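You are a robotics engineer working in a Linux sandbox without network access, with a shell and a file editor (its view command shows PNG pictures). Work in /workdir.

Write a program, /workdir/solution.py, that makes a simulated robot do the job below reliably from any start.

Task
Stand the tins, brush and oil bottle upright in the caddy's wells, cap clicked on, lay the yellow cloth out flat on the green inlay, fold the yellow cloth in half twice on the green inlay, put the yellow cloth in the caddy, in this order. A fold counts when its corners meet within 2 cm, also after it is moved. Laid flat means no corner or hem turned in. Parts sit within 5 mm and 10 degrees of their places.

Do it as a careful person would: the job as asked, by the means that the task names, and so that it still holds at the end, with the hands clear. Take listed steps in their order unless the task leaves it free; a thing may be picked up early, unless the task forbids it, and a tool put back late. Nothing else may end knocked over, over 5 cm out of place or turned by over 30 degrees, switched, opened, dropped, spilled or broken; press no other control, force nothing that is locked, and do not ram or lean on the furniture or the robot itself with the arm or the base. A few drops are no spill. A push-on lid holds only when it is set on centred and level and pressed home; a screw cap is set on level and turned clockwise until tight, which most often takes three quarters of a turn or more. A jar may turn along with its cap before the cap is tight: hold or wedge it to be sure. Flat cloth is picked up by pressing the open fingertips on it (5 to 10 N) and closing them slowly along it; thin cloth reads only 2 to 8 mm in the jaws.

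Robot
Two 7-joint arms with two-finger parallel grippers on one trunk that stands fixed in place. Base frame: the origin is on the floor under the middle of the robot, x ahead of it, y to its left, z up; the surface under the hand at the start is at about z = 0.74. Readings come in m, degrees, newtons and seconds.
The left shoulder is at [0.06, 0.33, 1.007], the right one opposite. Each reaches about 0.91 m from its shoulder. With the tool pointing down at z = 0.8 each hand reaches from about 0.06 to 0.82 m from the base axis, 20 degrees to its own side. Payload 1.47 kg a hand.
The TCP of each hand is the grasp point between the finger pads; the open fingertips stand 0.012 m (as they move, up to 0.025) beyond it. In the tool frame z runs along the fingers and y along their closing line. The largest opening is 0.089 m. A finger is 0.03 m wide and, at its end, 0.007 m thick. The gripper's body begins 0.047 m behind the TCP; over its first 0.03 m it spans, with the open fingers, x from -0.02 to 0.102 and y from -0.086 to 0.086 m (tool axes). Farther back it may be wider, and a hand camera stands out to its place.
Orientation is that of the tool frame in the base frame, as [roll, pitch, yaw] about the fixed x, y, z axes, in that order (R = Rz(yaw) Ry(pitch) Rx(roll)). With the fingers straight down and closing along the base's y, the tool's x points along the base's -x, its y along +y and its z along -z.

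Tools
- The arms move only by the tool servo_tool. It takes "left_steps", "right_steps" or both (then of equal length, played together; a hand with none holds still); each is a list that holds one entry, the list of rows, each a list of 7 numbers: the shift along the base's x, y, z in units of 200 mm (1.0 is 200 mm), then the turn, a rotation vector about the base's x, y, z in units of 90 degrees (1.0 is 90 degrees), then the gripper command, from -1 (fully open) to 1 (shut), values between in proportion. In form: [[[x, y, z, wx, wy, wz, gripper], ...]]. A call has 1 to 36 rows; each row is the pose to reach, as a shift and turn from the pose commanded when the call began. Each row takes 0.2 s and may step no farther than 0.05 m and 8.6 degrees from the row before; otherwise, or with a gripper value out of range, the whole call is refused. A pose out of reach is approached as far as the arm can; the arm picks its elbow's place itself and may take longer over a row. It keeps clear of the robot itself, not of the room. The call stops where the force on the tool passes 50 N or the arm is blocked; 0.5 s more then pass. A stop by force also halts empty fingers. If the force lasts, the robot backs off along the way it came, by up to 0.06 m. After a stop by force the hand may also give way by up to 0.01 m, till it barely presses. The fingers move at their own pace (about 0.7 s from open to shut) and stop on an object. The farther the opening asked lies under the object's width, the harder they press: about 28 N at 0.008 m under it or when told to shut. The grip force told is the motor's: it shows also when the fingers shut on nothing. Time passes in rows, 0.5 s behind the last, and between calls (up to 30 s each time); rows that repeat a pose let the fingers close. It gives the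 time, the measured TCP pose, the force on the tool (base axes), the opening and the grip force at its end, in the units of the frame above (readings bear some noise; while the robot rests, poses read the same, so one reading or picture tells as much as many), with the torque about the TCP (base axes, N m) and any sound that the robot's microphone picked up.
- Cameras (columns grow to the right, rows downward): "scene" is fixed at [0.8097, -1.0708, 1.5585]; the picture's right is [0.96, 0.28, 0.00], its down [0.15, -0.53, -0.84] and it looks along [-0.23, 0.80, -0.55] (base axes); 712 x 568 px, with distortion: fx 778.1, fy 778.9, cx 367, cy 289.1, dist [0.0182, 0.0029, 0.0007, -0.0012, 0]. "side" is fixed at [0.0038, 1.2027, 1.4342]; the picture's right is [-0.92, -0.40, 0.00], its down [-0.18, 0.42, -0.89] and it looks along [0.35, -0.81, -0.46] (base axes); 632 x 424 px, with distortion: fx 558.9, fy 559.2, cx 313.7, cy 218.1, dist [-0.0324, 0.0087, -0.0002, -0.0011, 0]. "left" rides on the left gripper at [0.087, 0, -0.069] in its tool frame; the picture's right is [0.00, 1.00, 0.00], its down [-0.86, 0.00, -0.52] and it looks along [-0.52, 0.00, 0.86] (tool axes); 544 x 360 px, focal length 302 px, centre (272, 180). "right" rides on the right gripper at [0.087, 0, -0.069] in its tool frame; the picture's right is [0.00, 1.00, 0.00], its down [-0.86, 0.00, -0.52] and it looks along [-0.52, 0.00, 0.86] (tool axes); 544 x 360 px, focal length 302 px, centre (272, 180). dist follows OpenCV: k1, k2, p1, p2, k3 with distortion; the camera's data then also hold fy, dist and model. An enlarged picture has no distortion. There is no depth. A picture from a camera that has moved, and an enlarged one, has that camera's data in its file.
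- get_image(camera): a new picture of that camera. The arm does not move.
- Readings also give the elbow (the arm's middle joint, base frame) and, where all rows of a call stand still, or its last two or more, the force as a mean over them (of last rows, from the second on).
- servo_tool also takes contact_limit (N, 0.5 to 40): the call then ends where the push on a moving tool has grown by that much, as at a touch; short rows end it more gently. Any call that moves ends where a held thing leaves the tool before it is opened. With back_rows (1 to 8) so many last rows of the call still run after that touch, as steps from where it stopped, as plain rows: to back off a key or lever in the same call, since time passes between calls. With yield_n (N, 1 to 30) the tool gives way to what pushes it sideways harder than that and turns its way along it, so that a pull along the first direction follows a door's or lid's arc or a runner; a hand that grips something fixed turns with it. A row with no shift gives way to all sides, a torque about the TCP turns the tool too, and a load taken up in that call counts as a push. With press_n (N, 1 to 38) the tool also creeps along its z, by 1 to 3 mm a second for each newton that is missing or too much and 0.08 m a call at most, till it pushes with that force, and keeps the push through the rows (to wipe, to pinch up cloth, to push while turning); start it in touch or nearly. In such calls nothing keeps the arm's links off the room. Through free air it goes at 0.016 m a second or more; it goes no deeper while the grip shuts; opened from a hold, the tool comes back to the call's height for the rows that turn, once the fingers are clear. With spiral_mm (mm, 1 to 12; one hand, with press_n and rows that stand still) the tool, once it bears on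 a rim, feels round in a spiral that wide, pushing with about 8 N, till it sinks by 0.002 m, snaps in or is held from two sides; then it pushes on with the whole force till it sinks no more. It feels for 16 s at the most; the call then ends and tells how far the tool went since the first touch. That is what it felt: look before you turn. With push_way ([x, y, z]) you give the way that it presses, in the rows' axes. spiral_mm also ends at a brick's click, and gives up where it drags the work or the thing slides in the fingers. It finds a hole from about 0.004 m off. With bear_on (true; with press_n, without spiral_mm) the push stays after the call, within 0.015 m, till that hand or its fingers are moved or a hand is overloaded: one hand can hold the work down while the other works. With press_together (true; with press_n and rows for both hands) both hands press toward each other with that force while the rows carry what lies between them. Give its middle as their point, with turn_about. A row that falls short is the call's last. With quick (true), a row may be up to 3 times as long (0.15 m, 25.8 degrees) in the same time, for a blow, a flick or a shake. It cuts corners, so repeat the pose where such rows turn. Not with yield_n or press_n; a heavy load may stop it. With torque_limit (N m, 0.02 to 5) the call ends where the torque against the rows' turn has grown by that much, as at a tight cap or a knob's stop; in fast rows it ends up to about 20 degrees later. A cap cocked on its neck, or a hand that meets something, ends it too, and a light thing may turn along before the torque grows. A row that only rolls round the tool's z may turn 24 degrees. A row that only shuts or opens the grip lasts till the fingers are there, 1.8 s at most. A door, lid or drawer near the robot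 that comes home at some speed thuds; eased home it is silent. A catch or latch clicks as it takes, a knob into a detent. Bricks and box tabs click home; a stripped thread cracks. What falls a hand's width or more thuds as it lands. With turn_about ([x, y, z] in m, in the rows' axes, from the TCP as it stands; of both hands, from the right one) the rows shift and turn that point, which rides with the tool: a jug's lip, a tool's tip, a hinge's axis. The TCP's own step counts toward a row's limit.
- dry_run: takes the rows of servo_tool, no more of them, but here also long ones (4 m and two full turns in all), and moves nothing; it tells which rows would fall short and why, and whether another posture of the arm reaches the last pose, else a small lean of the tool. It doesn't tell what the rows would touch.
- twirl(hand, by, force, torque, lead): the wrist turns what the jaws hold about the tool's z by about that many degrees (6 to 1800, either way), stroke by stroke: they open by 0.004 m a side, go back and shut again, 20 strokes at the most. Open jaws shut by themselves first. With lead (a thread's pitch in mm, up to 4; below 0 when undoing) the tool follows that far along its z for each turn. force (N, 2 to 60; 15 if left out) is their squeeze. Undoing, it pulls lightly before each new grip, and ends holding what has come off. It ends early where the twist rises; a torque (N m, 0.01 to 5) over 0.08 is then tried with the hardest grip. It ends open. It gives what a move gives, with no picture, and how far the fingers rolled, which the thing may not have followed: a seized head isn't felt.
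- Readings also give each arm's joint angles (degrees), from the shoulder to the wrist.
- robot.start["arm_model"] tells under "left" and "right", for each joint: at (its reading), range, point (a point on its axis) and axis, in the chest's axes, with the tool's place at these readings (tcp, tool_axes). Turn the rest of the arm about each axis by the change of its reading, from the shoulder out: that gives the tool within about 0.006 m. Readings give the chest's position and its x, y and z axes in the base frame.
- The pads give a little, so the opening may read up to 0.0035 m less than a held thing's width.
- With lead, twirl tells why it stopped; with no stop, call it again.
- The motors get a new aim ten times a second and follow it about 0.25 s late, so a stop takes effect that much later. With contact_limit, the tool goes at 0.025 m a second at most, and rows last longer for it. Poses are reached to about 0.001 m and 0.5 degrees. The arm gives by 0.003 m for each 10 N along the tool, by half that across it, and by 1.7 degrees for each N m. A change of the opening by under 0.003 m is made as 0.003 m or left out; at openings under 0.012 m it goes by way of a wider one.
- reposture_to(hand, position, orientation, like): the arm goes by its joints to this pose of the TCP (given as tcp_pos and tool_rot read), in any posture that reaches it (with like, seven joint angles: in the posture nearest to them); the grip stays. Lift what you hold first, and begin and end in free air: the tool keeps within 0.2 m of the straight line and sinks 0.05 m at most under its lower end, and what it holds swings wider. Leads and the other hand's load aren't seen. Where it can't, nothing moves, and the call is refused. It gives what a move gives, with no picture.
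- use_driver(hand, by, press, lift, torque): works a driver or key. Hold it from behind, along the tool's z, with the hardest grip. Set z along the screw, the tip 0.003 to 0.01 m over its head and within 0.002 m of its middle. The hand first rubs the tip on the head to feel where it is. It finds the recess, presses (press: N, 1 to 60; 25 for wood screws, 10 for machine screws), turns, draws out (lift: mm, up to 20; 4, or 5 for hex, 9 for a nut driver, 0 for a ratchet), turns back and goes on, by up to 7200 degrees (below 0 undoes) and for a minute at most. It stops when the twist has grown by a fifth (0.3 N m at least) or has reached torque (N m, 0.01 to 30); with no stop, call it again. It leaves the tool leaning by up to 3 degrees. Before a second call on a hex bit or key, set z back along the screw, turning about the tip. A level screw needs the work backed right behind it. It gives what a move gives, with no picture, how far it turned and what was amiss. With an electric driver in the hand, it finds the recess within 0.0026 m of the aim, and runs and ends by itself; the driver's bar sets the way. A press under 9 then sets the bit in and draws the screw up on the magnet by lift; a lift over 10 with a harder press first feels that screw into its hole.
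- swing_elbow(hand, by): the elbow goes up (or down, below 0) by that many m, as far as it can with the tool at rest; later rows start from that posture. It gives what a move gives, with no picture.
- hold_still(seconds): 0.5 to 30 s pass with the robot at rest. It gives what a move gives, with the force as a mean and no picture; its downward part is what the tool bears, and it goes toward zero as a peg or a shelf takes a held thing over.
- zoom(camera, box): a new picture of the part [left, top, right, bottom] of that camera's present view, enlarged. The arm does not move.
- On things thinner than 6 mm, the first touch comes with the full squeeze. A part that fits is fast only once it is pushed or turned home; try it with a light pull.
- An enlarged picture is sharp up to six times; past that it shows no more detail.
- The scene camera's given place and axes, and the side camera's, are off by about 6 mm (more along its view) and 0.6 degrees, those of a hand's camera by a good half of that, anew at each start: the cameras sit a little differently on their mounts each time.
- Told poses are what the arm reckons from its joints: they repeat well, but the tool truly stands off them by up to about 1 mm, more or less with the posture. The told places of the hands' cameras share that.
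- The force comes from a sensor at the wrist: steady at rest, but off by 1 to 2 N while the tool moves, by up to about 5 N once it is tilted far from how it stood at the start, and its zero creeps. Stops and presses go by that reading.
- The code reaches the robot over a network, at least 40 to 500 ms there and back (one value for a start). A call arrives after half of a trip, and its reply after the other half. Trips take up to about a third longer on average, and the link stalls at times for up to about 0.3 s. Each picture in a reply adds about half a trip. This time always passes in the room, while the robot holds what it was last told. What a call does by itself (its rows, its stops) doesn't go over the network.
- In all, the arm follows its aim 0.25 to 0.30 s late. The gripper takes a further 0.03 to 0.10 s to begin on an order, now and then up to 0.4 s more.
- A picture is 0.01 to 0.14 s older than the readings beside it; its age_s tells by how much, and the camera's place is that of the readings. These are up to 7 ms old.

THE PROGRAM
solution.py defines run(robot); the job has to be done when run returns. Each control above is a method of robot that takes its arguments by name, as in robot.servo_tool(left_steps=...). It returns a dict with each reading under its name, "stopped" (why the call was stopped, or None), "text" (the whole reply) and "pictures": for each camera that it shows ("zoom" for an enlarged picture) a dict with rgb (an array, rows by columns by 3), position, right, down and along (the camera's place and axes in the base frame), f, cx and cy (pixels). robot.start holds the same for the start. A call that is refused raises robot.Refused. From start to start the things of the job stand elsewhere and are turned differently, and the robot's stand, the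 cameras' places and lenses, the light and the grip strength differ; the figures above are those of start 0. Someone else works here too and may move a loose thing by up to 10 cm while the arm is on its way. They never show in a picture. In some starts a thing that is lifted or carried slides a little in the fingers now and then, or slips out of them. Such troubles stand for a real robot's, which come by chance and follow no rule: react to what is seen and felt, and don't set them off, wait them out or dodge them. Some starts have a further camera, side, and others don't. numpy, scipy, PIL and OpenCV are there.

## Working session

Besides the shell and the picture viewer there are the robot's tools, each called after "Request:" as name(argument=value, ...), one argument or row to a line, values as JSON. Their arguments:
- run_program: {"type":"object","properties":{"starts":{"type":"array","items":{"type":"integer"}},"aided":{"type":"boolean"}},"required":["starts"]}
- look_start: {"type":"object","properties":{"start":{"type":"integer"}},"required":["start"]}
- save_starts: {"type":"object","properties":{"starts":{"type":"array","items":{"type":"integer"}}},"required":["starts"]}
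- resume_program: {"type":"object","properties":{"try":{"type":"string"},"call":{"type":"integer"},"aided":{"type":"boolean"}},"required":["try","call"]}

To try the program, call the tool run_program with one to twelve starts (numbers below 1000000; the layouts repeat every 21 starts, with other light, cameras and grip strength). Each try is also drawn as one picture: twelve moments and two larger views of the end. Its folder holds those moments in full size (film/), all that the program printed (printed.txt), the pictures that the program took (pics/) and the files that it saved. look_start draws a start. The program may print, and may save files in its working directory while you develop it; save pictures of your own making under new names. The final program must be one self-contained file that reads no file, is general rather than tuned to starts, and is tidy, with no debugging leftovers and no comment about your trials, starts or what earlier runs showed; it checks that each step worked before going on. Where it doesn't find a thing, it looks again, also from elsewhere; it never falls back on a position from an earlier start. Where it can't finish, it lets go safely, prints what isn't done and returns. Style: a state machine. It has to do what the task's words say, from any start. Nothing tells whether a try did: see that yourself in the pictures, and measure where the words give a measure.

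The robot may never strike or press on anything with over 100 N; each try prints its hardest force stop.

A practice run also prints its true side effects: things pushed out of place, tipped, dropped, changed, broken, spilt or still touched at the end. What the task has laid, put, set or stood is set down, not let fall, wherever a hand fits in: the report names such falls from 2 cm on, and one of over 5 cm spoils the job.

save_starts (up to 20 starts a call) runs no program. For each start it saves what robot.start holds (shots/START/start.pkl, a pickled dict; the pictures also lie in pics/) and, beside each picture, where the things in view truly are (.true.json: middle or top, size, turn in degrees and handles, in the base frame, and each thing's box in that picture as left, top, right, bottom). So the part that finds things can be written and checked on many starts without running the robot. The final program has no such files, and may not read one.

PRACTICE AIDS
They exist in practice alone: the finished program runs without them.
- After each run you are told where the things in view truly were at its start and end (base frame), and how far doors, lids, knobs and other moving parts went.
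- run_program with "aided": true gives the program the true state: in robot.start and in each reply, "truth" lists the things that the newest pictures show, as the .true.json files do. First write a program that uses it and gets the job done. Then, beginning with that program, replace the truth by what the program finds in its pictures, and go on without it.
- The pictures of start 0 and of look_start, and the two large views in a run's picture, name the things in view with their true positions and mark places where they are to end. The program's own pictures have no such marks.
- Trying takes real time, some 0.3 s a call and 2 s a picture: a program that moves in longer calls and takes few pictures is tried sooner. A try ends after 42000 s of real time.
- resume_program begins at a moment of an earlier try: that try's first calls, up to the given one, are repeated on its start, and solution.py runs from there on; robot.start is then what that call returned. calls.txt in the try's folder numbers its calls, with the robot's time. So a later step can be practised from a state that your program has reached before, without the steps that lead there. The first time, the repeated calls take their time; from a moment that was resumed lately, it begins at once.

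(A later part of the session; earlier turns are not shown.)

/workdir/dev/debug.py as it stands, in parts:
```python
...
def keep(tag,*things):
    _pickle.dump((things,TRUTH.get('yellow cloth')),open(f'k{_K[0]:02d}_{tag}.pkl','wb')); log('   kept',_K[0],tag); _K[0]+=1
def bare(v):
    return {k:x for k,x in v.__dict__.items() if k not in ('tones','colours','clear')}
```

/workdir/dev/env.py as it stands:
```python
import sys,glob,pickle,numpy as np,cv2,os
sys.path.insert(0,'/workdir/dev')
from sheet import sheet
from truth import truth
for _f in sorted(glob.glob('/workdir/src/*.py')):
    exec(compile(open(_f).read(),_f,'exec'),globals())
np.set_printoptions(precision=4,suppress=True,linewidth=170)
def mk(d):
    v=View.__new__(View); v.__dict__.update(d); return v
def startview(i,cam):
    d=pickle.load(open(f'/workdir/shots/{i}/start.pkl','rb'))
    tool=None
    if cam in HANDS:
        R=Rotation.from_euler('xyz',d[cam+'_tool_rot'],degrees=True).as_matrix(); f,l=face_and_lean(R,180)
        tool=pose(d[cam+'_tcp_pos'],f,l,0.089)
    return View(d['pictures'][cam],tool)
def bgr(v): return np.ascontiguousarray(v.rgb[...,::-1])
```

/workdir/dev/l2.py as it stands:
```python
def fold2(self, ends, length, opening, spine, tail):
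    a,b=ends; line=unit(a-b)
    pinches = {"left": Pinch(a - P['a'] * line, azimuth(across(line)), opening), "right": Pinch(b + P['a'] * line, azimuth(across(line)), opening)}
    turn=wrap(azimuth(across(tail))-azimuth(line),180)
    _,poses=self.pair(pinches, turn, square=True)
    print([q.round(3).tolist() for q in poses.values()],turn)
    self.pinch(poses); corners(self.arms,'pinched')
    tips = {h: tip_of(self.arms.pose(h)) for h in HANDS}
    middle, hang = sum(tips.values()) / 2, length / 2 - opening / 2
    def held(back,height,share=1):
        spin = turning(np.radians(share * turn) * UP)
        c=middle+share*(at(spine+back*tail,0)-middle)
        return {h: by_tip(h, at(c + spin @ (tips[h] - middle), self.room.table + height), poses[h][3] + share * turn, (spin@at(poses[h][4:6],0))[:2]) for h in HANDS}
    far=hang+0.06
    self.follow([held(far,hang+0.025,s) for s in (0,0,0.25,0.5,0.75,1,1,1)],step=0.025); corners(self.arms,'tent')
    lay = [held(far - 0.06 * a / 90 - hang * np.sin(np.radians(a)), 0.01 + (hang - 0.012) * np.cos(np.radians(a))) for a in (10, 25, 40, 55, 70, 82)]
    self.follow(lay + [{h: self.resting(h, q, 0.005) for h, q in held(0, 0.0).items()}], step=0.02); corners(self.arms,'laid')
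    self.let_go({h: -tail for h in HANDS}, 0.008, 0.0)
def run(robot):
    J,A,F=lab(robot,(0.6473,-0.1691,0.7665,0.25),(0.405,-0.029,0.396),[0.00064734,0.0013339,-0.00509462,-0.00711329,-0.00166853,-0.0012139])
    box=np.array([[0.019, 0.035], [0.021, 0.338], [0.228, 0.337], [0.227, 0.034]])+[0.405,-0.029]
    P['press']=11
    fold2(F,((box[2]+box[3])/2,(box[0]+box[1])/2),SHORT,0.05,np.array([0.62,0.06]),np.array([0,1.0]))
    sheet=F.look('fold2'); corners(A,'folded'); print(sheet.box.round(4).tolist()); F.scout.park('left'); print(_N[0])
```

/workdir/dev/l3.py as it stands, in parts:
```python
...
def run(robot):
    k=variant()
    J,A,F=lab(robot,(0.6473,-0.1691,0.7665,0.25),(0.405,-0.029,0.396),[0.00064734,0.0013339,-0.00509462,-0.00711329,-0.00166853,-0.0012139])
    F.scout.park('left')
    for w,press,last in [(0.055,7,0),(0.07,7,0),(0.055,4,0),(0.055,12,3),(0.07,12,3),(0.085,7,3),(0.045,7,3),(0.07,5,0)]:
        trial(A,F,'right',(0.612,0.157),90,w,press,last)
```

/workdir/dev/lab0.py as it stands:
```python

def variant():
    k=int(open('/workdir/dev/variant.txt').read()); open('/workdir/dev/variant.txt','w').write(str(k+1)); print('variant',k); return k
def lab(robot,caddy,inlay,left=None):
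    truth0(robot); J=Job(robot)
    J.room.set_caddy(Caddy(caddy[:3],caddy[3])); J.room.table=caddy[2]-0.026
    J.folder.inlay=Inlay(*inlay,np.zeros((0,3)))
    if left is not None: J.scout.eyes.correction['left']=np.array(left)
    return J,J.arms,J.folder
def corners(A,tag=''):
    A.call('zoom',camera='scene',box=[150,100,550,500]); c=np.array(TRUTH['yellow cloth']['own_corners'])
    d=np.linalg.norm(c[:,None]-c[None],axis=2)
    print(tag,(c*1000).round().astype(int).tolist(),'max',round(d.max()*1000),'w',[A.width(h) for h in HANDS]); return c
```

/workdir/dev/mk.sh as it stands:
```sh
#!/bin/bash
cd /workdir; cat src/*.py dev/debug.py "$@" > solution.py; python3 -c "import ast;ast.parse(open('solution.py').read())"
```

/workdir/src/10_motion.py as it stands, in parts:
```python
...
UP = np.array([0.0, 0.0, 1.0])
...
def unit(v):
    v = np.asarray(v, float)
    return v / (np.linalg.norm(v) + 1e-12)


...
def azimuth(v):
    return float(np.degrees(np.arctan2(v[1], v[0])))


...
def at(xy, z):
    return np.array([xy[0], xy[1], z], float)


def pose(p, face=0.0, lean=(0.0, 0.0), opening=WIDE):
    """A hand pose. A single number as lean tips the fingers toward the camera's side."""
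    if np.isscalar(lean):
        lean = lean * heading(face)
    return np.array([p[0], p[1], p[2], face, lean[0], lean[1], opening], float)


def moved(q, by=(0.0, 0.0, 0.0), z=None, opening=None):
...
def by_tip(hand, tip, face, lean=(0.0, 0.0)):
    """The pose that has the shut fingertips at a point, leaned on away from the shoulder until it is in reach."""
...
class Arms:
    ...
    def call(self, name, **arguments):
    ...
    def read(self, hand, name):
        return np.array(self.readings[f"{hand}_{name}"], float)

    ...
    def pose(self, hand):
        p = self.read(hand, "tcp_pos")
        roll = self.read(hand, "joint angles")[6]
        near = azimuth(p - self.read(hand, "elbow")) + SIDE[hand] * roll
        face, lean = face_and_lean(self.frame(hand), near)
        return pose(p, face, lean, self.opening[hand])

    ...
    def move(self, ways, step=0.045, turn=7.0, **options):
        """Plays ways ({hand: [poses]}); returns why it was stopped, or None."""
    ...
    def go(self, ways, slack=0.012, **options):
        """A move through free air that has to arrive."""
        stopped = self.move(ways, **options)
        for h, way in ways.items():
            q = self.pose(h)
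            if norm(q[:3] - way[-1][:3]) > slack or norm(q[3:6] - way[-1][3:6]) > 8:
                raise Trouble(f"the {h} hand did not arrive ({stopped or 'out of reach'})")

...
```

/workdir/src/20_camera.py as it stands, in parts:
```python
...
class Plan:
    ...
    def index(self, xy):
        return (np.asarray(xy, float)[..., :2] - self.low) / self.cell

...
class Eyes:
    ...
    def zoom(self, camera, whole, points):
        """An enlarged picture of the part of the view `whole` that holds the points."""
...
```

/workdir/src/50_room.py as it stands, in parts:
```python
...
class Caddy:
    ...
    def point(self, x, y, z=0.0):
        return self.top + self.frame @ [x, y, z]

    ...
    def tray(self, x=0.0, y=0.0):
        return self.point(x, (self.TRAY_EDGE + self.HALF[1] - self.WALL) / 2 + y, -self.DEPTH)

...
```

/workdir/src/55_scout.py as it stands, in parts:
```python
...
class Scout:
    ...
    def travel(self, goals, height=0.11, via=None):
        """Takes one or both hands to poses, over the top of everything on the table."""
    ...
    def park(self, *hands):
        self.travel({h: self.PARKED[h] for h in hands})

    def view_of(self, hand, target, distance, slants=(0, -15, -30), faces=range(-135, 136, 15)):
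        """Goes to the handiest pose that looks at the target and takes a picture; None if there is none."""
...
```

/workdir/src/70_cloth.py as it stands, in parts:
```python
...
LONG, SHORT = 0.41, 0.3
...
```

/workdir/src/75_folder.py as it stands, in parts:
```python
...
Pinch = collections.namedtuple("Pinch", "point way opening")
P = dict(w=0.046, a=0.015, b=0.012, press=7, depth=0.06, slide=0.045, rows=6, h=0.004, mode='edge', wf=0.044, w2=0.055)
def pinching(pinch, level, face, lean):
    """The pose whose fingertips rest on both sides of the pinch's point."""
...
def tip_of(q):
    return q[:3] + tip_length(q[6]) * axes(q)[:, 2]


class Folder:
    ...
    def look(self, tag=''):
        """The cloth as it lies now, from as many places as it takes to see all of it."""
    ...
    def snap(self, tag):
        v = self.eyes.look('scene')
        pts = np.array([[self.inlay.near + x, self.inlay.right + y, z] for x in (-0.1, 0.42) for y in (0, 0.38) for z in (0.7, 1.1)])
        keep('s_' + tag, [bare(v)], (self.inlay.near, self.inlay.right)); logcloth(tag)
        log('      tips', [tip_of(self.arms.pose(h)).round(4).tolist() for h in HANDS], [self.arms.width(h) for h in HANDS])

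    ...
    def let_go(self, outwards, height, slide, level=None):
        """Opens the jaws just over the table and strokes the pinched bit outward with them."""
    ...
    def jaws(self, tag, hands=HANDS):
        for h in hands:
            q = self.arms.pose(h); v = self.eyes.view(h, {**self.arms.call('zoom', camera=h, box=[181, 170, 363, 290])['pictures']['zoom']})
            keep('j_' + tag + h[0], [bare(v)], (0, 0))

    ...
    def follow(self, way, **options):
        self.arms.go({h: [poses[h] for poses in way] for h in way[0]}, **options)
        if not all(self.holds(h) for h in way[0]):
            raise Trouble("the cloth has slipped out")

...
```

View /workdir/dev/a.png

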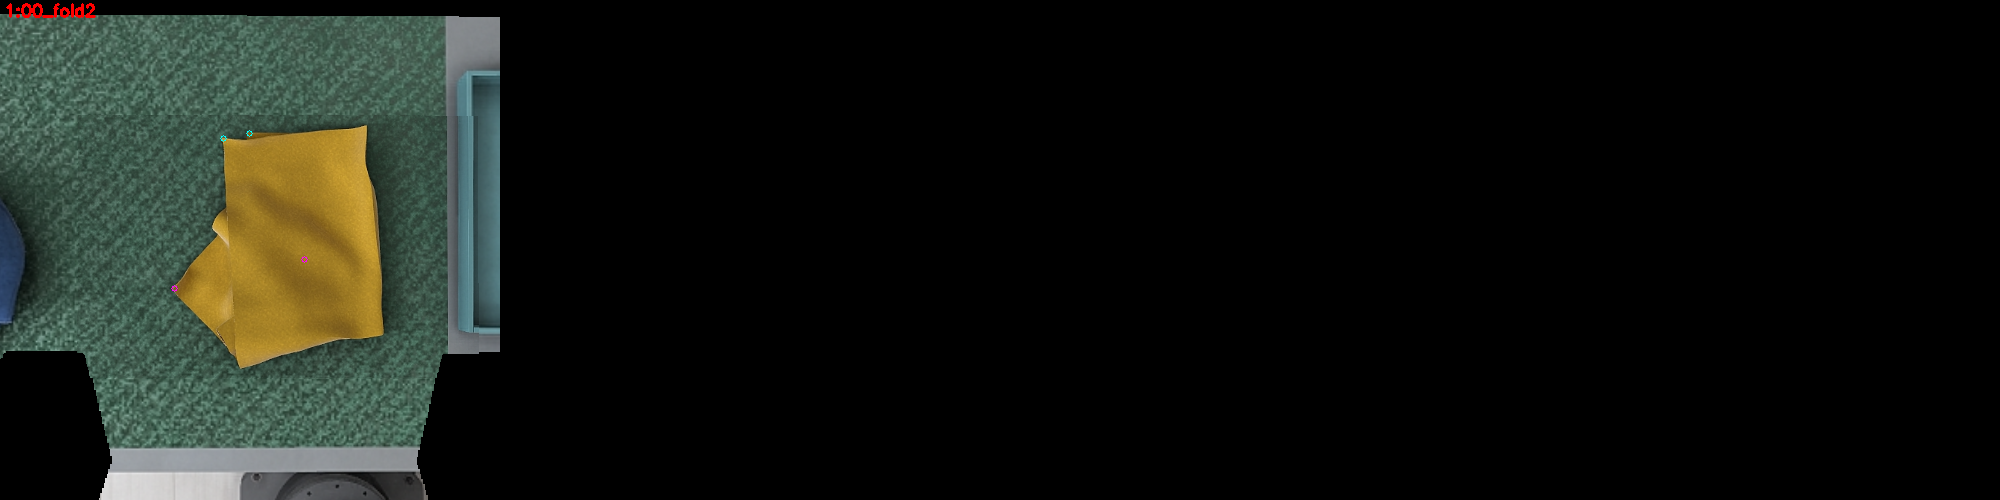

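```bash
cd /workdir && sed -i "s/    F.scout.park('left')\n//; s/trial(A,F,'right'/trial(A,F,'left'/; /F.scout.park('left')/d" dev/l3.py && echo 0 > dev/variant.txt; dev/mk.sh dev/lab0.py dev/l3.py
```

```text
(no output)
```

Request:
resume_program(
  try="011_start1",
  call=133,
  aided=true,
)

```text
start 1: the program ran to its end; ended at 456 s after 84 calls; force stops 0; side effects: none; picture: runs/019_start1/film.png
truly, at the start (base frame, m): polish tin middle [0.452, -0.123, 0.762], turned -169.0 degrees; wax tin middle [0.474, -0.237, 0.762], turned -139.0 degrees; oil bottle middle [0.457, -0.323, 0.782], turned -27.0 degrees; dusting brush middle [0.471, 0.048, 0.748], turned 33.0 degrees; black bottle cap middle [0.405, -0.233, 0.749], turned 4.0 degrees; yellow cloth middle [0.657, 0.104, 0.759], its own corners [[0.609, 0.146, 0.741], [0.543, 0.116, 0.759], [0.728, 0.013, 0.743], [0.719, 0.21, 0.745]], 24% lying open; green inlay top [0.688, 0.327, 0.74], turned -90.0 degrees; caddy top [0.648, -0.138, 0.745], turned -90.0 degrees; blue t-shirt middle [0.594, 0.482, 0.762], its own corners (two of the hem, then the upper outer ends) [[0.544, 0.459, 0.743], [0.599, 0.488, 0.742], [0.627, 0.42, 0.741], [0.551, 0.597, 0.741]], the middle of its top edge [0.64, 0.517, 0.742], 22% lying open; caddy middle [0.648, -0.17, 0.753], turned -90.0 degrees
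truly, at the end (base frame, m): polish tin middle [0.452, -0.123, 0.762], turned -169.0 degrees; wax tin middle [0.474, -0.237, 0.762], turned -139.0 degrees; oil bottle middle [0.457, -0.323, 0.782], turned -27.0 degrees; dusting brush middle [0.645, -0.332, 0.748], turned -74.0 degrees; black bottle cap middle [0.405, -0.233, 0.749], turned 4.0 degrees; yellow cloth middle [0.57, 0.155, 0.745], its own corners [[0.68, 0.046, 0.741], [0.672, 0.274, 0.747], [0.678, 0.277, 0.75], [0.674, 0.039, 0.756]], 45% lying open; green inlay top [0.688, 0.327, 0.74], turned -90.0 degrees; caddy top [0.649, -0.138, 0.745], turned -90.0 degrees; blue t-shirt middle [0.595, 0.482, 0.762], its own corners (two of the hem, then the upper outer ends) [[0.544, 0.459, 0.743], [0.599, 0.488, 0.742], [0.628, 0.42, 0.741], [0.551, 0.597, 0.741]], the middle of its top edge [0.64, 0.517, 0.742], 22% lying open; caddy middle [0.648, -0.171, 0.753], turned -90.0 degrees
variant 0
0.055 7 0 0 F6.5 -> [0.005, 0.005] [[633, 12, 741], [634, 296, 747], [641, 302, 751], [633, 14, 759]] max 290 w [0.0554, 0.0888]
0.07 7 0 0 F6.9 -> [0.0076, 0.005] [[638, 13, 741], [638, 300, 747], [644, 305, 751], [638, 15, 758]] max 292 w [0.0696, 0.0888]
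0.055 4 0 0 F3.8 -> [0.0063, 0.0063] [[640, 12, 741], [643, 298, 748], [651, 302, 751], [641, 13, 758]] max 290 w [0.0548, 0.0888]
0.055 12 3 0 F11.4 -> [0.0056, 0.0053, 0.0053] [[649, 17, 741], [652, 293, 748], [660, 297, 751], [650, 18, 758]] max 280 w [0.0551, 0.0888]
0.07 12 3 0 F12.9 -> [0.0059, 0.0059, 0.0059] [[657, 25, 741], [654, 295, 748], [661, 299, 751], [656, 22, 758]] max 277 w [0.07, 0.0888]
0.085 7 3 0 F6.5 -> [0.0043, 0.0043, 0.0043] [[668, 37, 741], [667, 278, 747], [674, 281, 750], [665, 35, 758]] max 246 w [0.0851, 0.0888]
0.045 7 3 0 F7.1 -> [0.004, 0.004, 0.004] [[678, 53, 741], [670, 275, 748], [677, 278, 751], [675, 48, 757]] max 230 w [0.0449, 0.0888]
0.07 5 0 0 F5.0 -> [0.0043, 0.0043] [[680, 46, 741], [672, 274, 747], [678, 277, 750], [674, 39, 756]] max 238 w [0.07, 0.0888]
```

```bash
cd /workdir && python dev/kv.py "$(ls runs | tail -n 1)" '.' 8 0.002
```

```text
(no output)
```

View /workdir/dev/a.png

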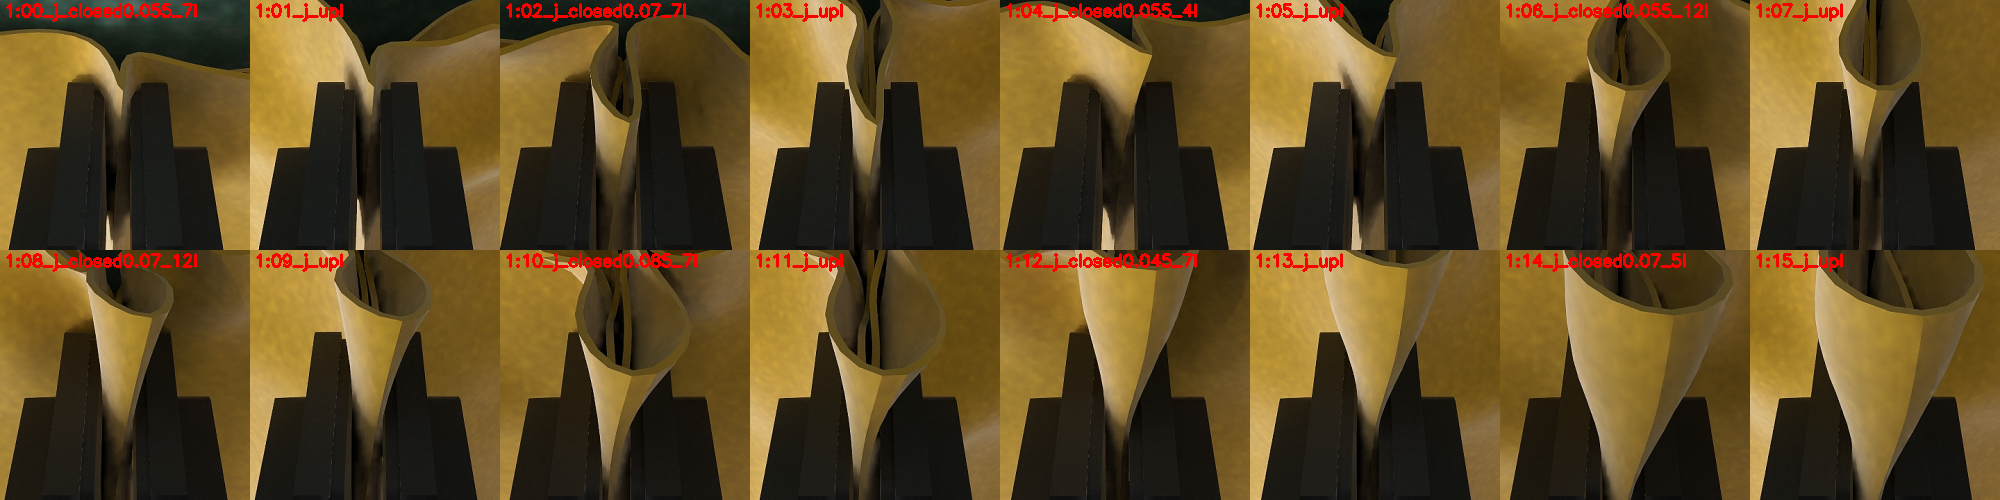

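```bash
cd /workdir && sed -i "s/P\['press'\]=11/P.update(press=7,a=0.02,rows=8)/; s/SHORT,0.05,/SHORT,0.07,/" dev/l2.py && dev/mk.sh dev/lab0.py dev/l2.py
```

```text
(no output)
```

Request:
resume_program(
  try="011_start1",
  call=133,
  aided=true,
)

```text
start 1: the program ran to its end; ended at 341 s after 17 calls; force stops 0; side effects: none; picture: runs/020_start1/film.png
truly, at the start (base frame, m): polish tin middle [0.452, -0.123, 0.762], turned -169.0 degrees; wax tin middle [0.474, -0.237, 0.762], turned -139.0 degrees; oil bottle middle [0.457, -0.323, 0.782], turned -27.0 degrees; dusting brush middle [0.471, 0.048, 0.748], turned 33.0 degrees; black bottle cap middle [0.405, -0.233, 0.749], turned 4.0 degrees; yellow cloth middle [0.657, 0.104, 0.759], its own corners [[0.609, 0.146, 0.741], [0.543, 0.116, 0.759], [0.728, 0.013, 0.743], [0.719, 0.21, 0.745]], 24% lying open; green inlay top [0.688, 0.327, 0.74], turned -90.0 degrees; caddy top [0.648, -0.138, 0.745], turned -90.0 degrees; blue t-shirt middle [0.594, 0.482, 0.762], its own corners (two of the hem, then the upper outer ends) [[0.544, 0.459, 0.743], [0.599, 0.488, 0.742], [0.627, 0.42, 0.741], [0.551, 0.597, 0.741]], the middle of its top edge [0.64, 0.517, 0.742], 22% lying open; caddy middle [0.648, -0.17, 0.753], turned -90.0 degrees
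truly, at the end (base frame, m): polish tin middle [0.452, -0.123, 0.762], turned -169.0 degrees; wax tin middle [0.474, -0.237, 0.762], turned -139.0 degrees; oil bottle middle [0.457, -0.323, 0.782], turned -27.0 degrees; dusting brush middle [0.645, -0.332, 0.748], turned -74.0 degrees; black bottle cap middle [0.405, -0.233, 0.749], turned 4.0 degrees; yellow cloth middle [0.622, 0.11, 0.746], its own corners [[0.712, 0.189, 0.747], [0.715, 0.179, 0.754], [0.718, 0.186, 0.757], [0.712, 0.145, 0.741]], 26% lying open; green inlay top [0.688, 0.327, 0.74], turned -90.0 degrees; caddy top [0.649, -0.138, 0.745], turned -90.0 degrees; blue t-shirt middle [0.595, 0.482, 0.762], its own corners (two of the hem, then the upper outer ends) [[0.544, 0.459, 0.743], [0.599, 0.488, 0.742], [0.628, 0.42, 0.741], [0.551, 0.597, 0.741]], the middle of its top edge [0.64, 0.517, 0.742], 22% lying open
[[0.613, 0.157, 0.758, -0.276, 0.0, -0.0, 0.07], [0.443, 0.157, 0.763, -0.276, 24.0, -0.116, 0.07]] 0.2761221009454857
pinched [[625, 33, 741], [627, 268, 748], [633, 271, 751], [626, 42, 758]] max 238 w [0.004, 0.004]
tent [[716, 236, 748], [714, 253, 767], [726, 260, 766], [720, 211, 765]] max 49 w [0.004, 0.004]
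laid [[714, 182, 748], [717, 172, 753], [722, 179, 757], [713, 139, 741]] max 44 w [0.004, 0.0043]
folded [[712, 189, 747], [715, 179, 754], [718, 186, 757], [712, 145, 741]] max 44 w [0.0888, 0.0888]
[[0.5175, 0.0271], [0.5101, 0.1826], [0.7279, 0.1929], [0.7353, 0.0374]]
17
```

```bash
cd /workdir && R=$(ls runs | tail -n 1); python dev/kv.py $R '.' 1 0.001; tail -n 1 runs/$R/calls.txt; grep PINCH runs/$R/log.txt
```

```text
150 341.0 s servo_tool
   PINCH [0.046, 0.012, 0.004, 0.045] [0.004, 0.0043] [0.004, 0.004] [[-0.0, 0.0, -0.0], [-0.0, 24.0, -0.0]]
```

View /workdir/dev/a.png

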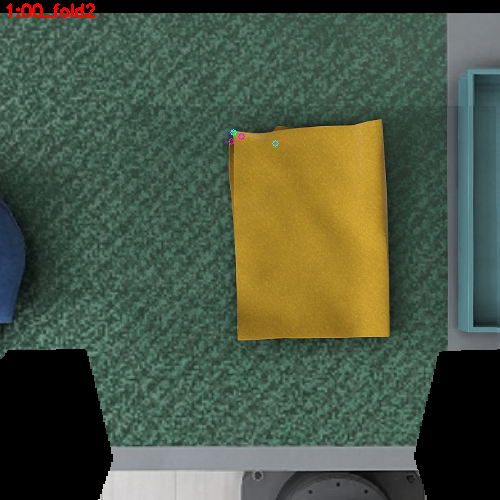

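```bash
cd /workdir && cat > dev/l4.py <<'EOF'
def peek(F,p,tag):
    v=F.scout.view_of('right',at(p,0.745),0.2,(50,),(-90,))
    z=F.eyes.zoom('right',v,np.array([at(p+d,0.745) for d in ([-0.09,0],[0.05,0])])); keep('j_'+tag,[bare(z)],(0,0))
def run(robot):
    J,A,F=lab(robot,(0.6473,-0.1691,0.7665,0.25),(0.405,-0.029,0.396),[0.00064734,0.0013339,-0.00509462,-0.00711329,-0.00166853,-0.0012139])
    F.scout.park('left')
    c=corners(A,'start'); p=c[3,:2]
    peek(F,p,'before')
    out=unit([1,-1.0])
    def dab(hand,xy,face,press,secs,slide=(0,0)):
        q=pose(at(xy,0.74+0.025),face,0,0.0)
        F.scout.travel({hand:moved(q,0.04*UP)}); A.go({hand:[moved(q,0.003*UP)]},step=0.01)
        q=A.pose(hand); n=int(secs*5)
        A.move({hand:[q]*3+[moved(q,at(np.array(slide)*k/n,0)) for k in range(1,n+1)]},press_n=press,push_way=[0,0,-1])
        corners(A,'  pressed')
        A.move({hand:[moved(A.pose(hand),0.05*UP)]})
    dab('right',p-0.008*out,45,7,1); corners(A,'dab1'); peek(F,p,'dab1')
    dab('right',p-0.02*out,45,15,5); corners(A,'dab2'); peek(F,p,'dab2')
    q=pose(at(p-0.09*out,0.765),45,0,0)
    F.scout.travel({'right':moved(q,0.04*UP)}); A.go({'right':[moved(q,0.005*UP),moved(q,at(0.13*out,0.005)),moved(q,at(0.13*out,0.05))]},step=0.01)
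    corners(A,'wipe'); peek(F,p,'wipe')
    A.call('hold_still',seconds=30); corners(A,'waited')
EOF
dev/mk.sh dev/lab0.py dev/l4.py
```

```text
(no output)
```

Request:
resume_program(
  try="011_start1",
  call=133,
  aided=true,
)

```text
start 1: the program ran to its end; ended at 410 s after 37 calls; force stops 0; side effects: none; picture: runs/021_start1/film.png
truly, at the start (base frame, m): polish tin middle [0.452, -0.123, 0.762], turned -169.0 degrees; wax tin middle [0.474, -0.237, 0.762], turned -139.0 degrees; oil bottle middle [0.457, -0.323, 0.782], turned -27.0 degrees; dusting brush middle [0.471, 0.048, 0.748], turned 33.0 degrees; black bottle cap middle [0.405, -0.233, 0.749], turned 4.0 degrees; yellow cloth middle [0.657, 0.104, 0.759], its own corners [[0.609, 0.146, 0.741], [0.543, 0.116, 0.759], [0.728, 0.013, 0.743], [0.719, 0.21, 0.745]], 24% lying open; green inlay top [0.688, 0.327, 0.74], turned -90.0 degrees; caddy top [0.648, -0.138, 0.745], turned -90.0 degrees; blue t-shirt middle [0.594, 0.482, 0.762], its own corners (two of the hem, then the upper outer ends) [[0.544, 0.459, 0.743], [0.599, 0.488, 0.742], [0.627, 0.42, 0.741], [0.551, 0.597, 0.741]], the middle of its top edge [0.64, 0.517, 0.742], 22% lying open; caddy middle [0.648, -0.17, 0.753], turned -90.0 degrees
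truly, at the end (base frame, m): polish tin middle [0.452, -0.123, 0.762], turned -169.0 degrees; wax tin middle [0.474, -0.237, 0.762], turned -139.0 degrees; oil bottle middle [0.457, -0.323, 0.782], turned -27.0 degrees; dusting brush middle [0.645, -0.332, 0.748], turned -74.0 degrees; black bottle cap middle [0.405, -0.233, 0.749], turned 4.0 degrees; yellow cloth middle [0.582, 0.09, 0.744], its own corners [[0.679, -0.039, 0.741], [0.658, 0.243, 0.747], [0.678, 0.24, 0.746], [0.683, -0.039, 0.741]], 47% lying open; green inlay top [0.688, 0.327, 0.74], turned -90.0 degrees; caddy top [0.649, -0.139, 0.745], turned -90.0 degrees; caddy middle [0.649, -0.172, 0.753], turned -90.0 degrees; blue t-shirt middle [0.595, 0.482, 0.762], its own corners (two of the hem, then the upper outer ends) [[0.544, 0.459, 0.743], [0.599, 0.488, 0.742], [0.628, 0.42, 0.741], [0.551, 0.597, 0.741]], the middle of its top edge [0.64, 0.517, 0.742], 22% lying open
start [[627, 10, 741], [627, 299, 748], [634, 305, 753], [626, 10, 759]] max 295 w [0.0888, 0.0888]
  pressed [[627, 8, 740], [628, 299, 748], [634, 305, 753], [629, 13, 741]] max 297 w [0.0888, 0.0]
dab1 [[627, 7, 741], [628, 299, 748], [634, 305, 753], [631, 12, 750]] max 298 w [0.0888, 0.0]
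  pressed [[631, 10, 741], [628, 299, 748], [634, 305, 753], [637, 15, 744]] max 295 w [0.0888, 0.0]
dab2 [[629, 7, 741], [628, 299, 748], [634, 305, 753], [633, 13, 750]] max 298 w [0.0888, 0.0]
wipe [[679, -39, 741], [658, 243, 747], [678, 240, 747], [683, -39, 741]] max 283 w [0.0888, 0.0]
waited [[679, -39, 741], [658, 243, 747], [678, 240, 746], [683, -39, 741]] max 283 w [0.0888, 0.0888]
```

```bash
cd /workdir && R=$(ls runs | tail -n 1); python dev/kv.py $R '.' 4 0.001
```

```text
(no output)
```

View /workdir/dev/a.png

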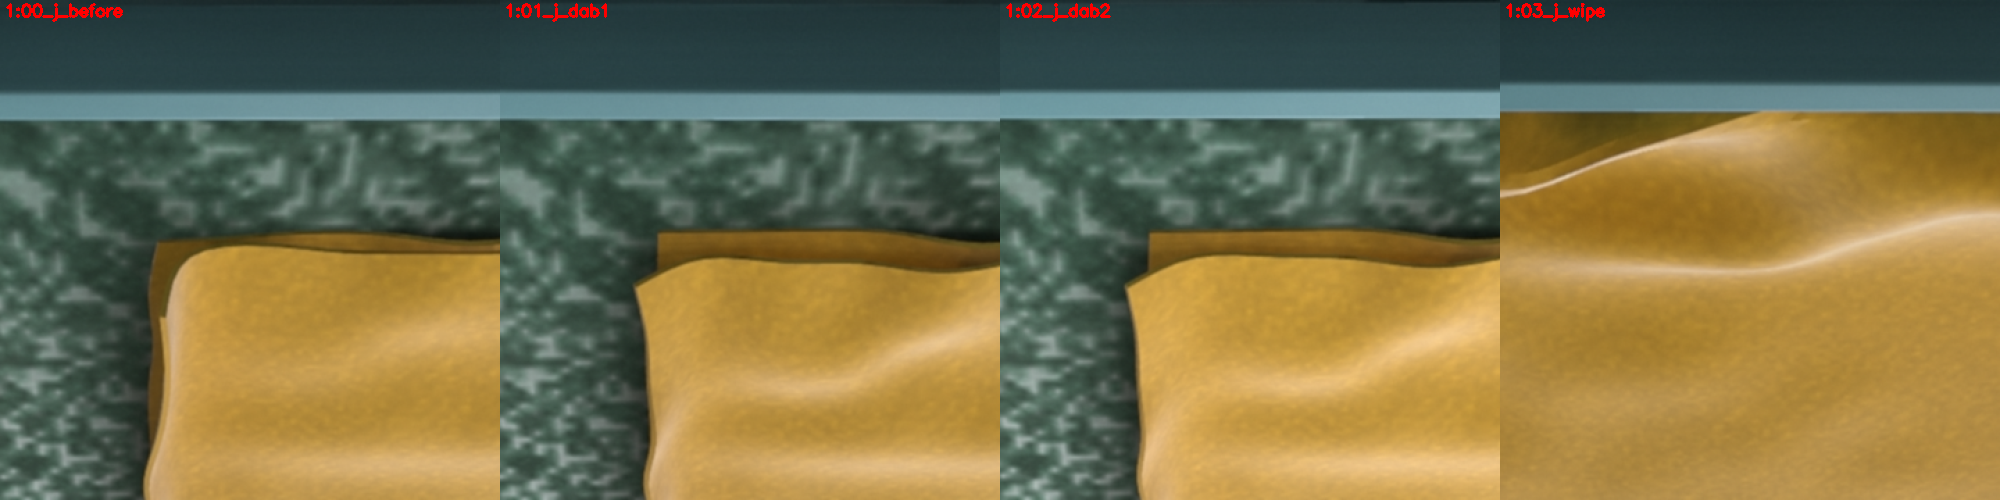

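```bash
cd /workdir && python - <<'EOF'
s=open('dev/l2.py').read()
s=s[:s.index('def run(robot)')]
s=s.replace("    print([q.round(3).tolist() for q in poses.values()],turn)\n","")
s=s.replace("far=hang+0.06","far=hang+0.09").replace("hang+0.025,s)","hang+0.02,s)")
s=s.replace("lay = [held(far - 0.06 * a / 90 - hang * np.sin(np.radians(a)), 0.01 + (hang - 0.012) * np.cos(np.radians(a))) for a in (10, 25, 40, 55, 70, 82)]",
 "lay = [held(far - 0.06 - 0.03 * a / 90 - hang * np.sin(np.radians(a)), 0.01 + (hang - 0.012) * np.cos(np.radians(a))) for a in (5, 25, 40, 55, 70, 82)]")
s+='''
def dab(A,F,hand,xy,face,press=7):
    q=pose(at(xy,0.74+0.025),face,0,0.0)
    F.scout.travel({hand:moved(q,0.04*UP)}); A.go({hand:[moved(q,0.003*UP)]},step=0.01)
    A.move({hand:[A.pose(hand)]*6},press_n=press,push_way=[0,0,-1])
    A.move({hand:[moved(A.pose(hand),0.05*UP)]})
def lowdrag(A,F,spine,way,inner,outer,press,lift):
    caddy=F.room.caddy
    F.scout.park('left')
    q=pinching(Pinch(spine+way*(inner+outer)/2,0,inner-outer),F.room.table,azimuth(way)-90,0)
    F.scout.travel({'right':moved(q,0.03*UP)}); A.go({'right':[moved(q,0.009*UP)]},step=0.012)
    p=A.pose('right')
    A.move({'right':[moved(p,opening=q[6]*s) for s in list(np.linspace(1,0,9))+[0,0]]},press_n=press,push_way=[0,0,-1])
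    A.move({'right':[A.pose('right')]*3},press_n=4,push_way=[0,0,-1])
    corners(A,'closed'); p=tip_of(A.pose('right')); F.jaws('spine',('right',))
    def over(y,h): return {'right':by_tip('right',caddy.point(0,y,h-0.026),0)}
    F.follow([{'right':by_tip('right',p+[0,0,0.015],q[3])},over(0.17,lift)],step=0.015); corners(A,'lifted'); F.snap('lifted')
    F.follow([over(0.06,lift)],step=0.015); F.snap('wall')
    F.follow([over(0.0,lift-0.01),over(-0.03,0.025),over(-0.035,0.013)],step=0.015); corners(A,'laid')
    F.let_go({"right": (0, 0)}, 0.008, 0.0, caddy.tray()[2])
    v=F.scout.view_of('right',caddy.tray(),0.35); keep('tray',[bare(v)],(F.inlay.near,F.inlay.right-0.35)); corners(A,'end')
def run(robot):
    k=variant()
    J,A,F=lab(robot,(0.6473,-0.1691,0.7665,0.25),(0.405,-0.029,0.396),[0.00064734,0.0013339,-0.00509462,-0.00711329,-0.00166853,-0.0012139])
    box=np.array([[0.019, 0.035], [0.021, 0.338], [0.228, 0.337], [0.227, 0.034]])+[0.405,-0.029]
    F.scout.park('left'); dab(A,F,'right',np.array([0.626,0.01])-0.008*unit([1,-1]),45); F.scout.park('right')
    P.update(press=7,a=0.02,rows=8)
    fold2(F,((box[2]+box[3])/2,(box[0]+box[1])/2),SHORT,0.07,np.array([0.64,0.06]),np.array([0,1.0]))
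    sheet=F.look('fold2'); corners(A,'folded'); b=sheet.box
    lowdrag(A,F,(b[0]+b[3])/2,unit(b[1]-b[0]),*[(0.035,-0.012,14,0.07),(0.035,-0.012,14,0.05)][k])
'''
open('dev/l5.py','w').write(s)
EOF
echo 0 > dev/variant.txt; dev/mk.sh dev/lab0.py dev/l5.py
```

```text
(no output)
```

Request:
resume_program(
  try="011_start1",
  call=133,
  aided=true,
)

```text
start 1: the program ran to its end; ended at 386 s after 41 calls; force stops 0; side effects: none; picture: runs/022_start1/film.png
truly, at the start (base frame, m): polish tin middle [0.452, -0.123, 0.762], turned -169.0 degrees; wax tin middle [0.474, -0.237, 0.762], turned -139.0 degrees; oil bottle middle [0.457, -0.323, 0.782], turned -27.0 degrees; dusting brush middle [0.471, 0.048, 0.748], turned 33.0 degrees; black bottle cap middle [0.405, -0.233, 0.749], turned 4.0 degrees; yellow cloth middle [0.657, 0.104, 0.759], its own corners [[0.609, 0.146, 0.741], [0.543, 0.116, 0.759], [0.728, 0.013, 0.743], [0.719, 0.21, 0.745]], 24% lying open; green inlay top [0.688, 0.327, 0.74], turned -90.0 degrees; caddy top [0.648, -0.138, 0.745], turned -90.0 degrees; blue t-shirt middle [0.594, 0.482, 0.762], its own corners (two of the hem, then the upper outer ends) [[0.544, 0.459, 0.743], [0.599, 0.488, 0.742], [0.627, 0.42, 0.741], [0.551, 0.597, 0.741]], the middle of its top edge [0.64, 0.517, 0.742], 22% lying open; caddy middle [0.648, -0.17, 0.753], turned -90.0 degrees
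truly, at the end (base frame, m): polish tin middle [0.452, -0.123, 0.762], turned -169.0 degrees; wax tin middle [0.474, -0.237, 0.762], turned -139.0 degrees; oil bottle middle [0.457, -0.323, 0.782], turned -27.0 degrees; dusting brush middle [0.645, -0.332, 0.748], turned -74.0 degrees; black bottle cap middle [0.405, -0.233, 0.749], turned 4.0 degrees; yellow cloth middle [0.657, -0.148, 0.751], its own corners [[0.763, -0.088, 0.756], [0.763, -0.111, 0.756], [0.768, -0.104, 0.759], [0.768, -0.107, 0.746]], 26% lying open; green inlay top [0.688, 0.327, 0.74], turned -90.0 degrees; caddy top [0.649, -0.138, 0.745], turned -90.0 degrees; caddy middle [0.648, -0.171, 0.753], turned -90.0 degrees; blue t-shirt middle [0.595, 0.482, 0.762], its own corners (two of the hem, then the upper outer ends) [[0.544, 0.459, 0.743], [0.599, 0.488, 0.742], [0.628, 0.42, 0.741], [0.551, 0.597, 0.741]], the middle of its top edge [0.64, 0.517, 0.742], 22% lying open
variant 0
pinched [[627, 31, 741], [627, 268, 748], [633, 271, 752], [632, 41, 751]] max 240 w [0.004, 0.0033]
tent [[738, 259, 744], [732, 278, 761], [745, 285, 760], [744, 242, 761]] max 43 w [0.004, 0.0033]
laid [[732, 185, 748], [733, 172, 750], [741, 179, 754], [747, 152, 741]] max 37 w [0.004, 0.0036]
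folded [[730, 191, 748], [731, 179, 751], [738, 185, 756], [747, 156, 741]] max 40 w [0.0888, 0.0888]
closed [[733, 180, 747], [735, 163, 752], [740, 167, 756], [750, 146, 741]] max 38 w [0.0888, 0.0063]
lifted [[758, 86, 747], [758, 67, 747], [763, 71, 748], [767, 51, 741]] max 37 w [0.0888, 0.0026]
laid [[763, -89, 756], [763, -112, 756], [767, -105, 759], [768, -108, 747]] max 23 w [0.0888, 0.0033]
end [[763, -88, 756], [763, -111, 756], [768, -104, 759], [768, -107, 746]] max 23 w [0.0888, 0.0888]
```

```bash
cd /workdir && R=$(ls runs | tail -n 1); python dev/kv.py $R '.' 5 0.00125
```

```text
(no output)
```

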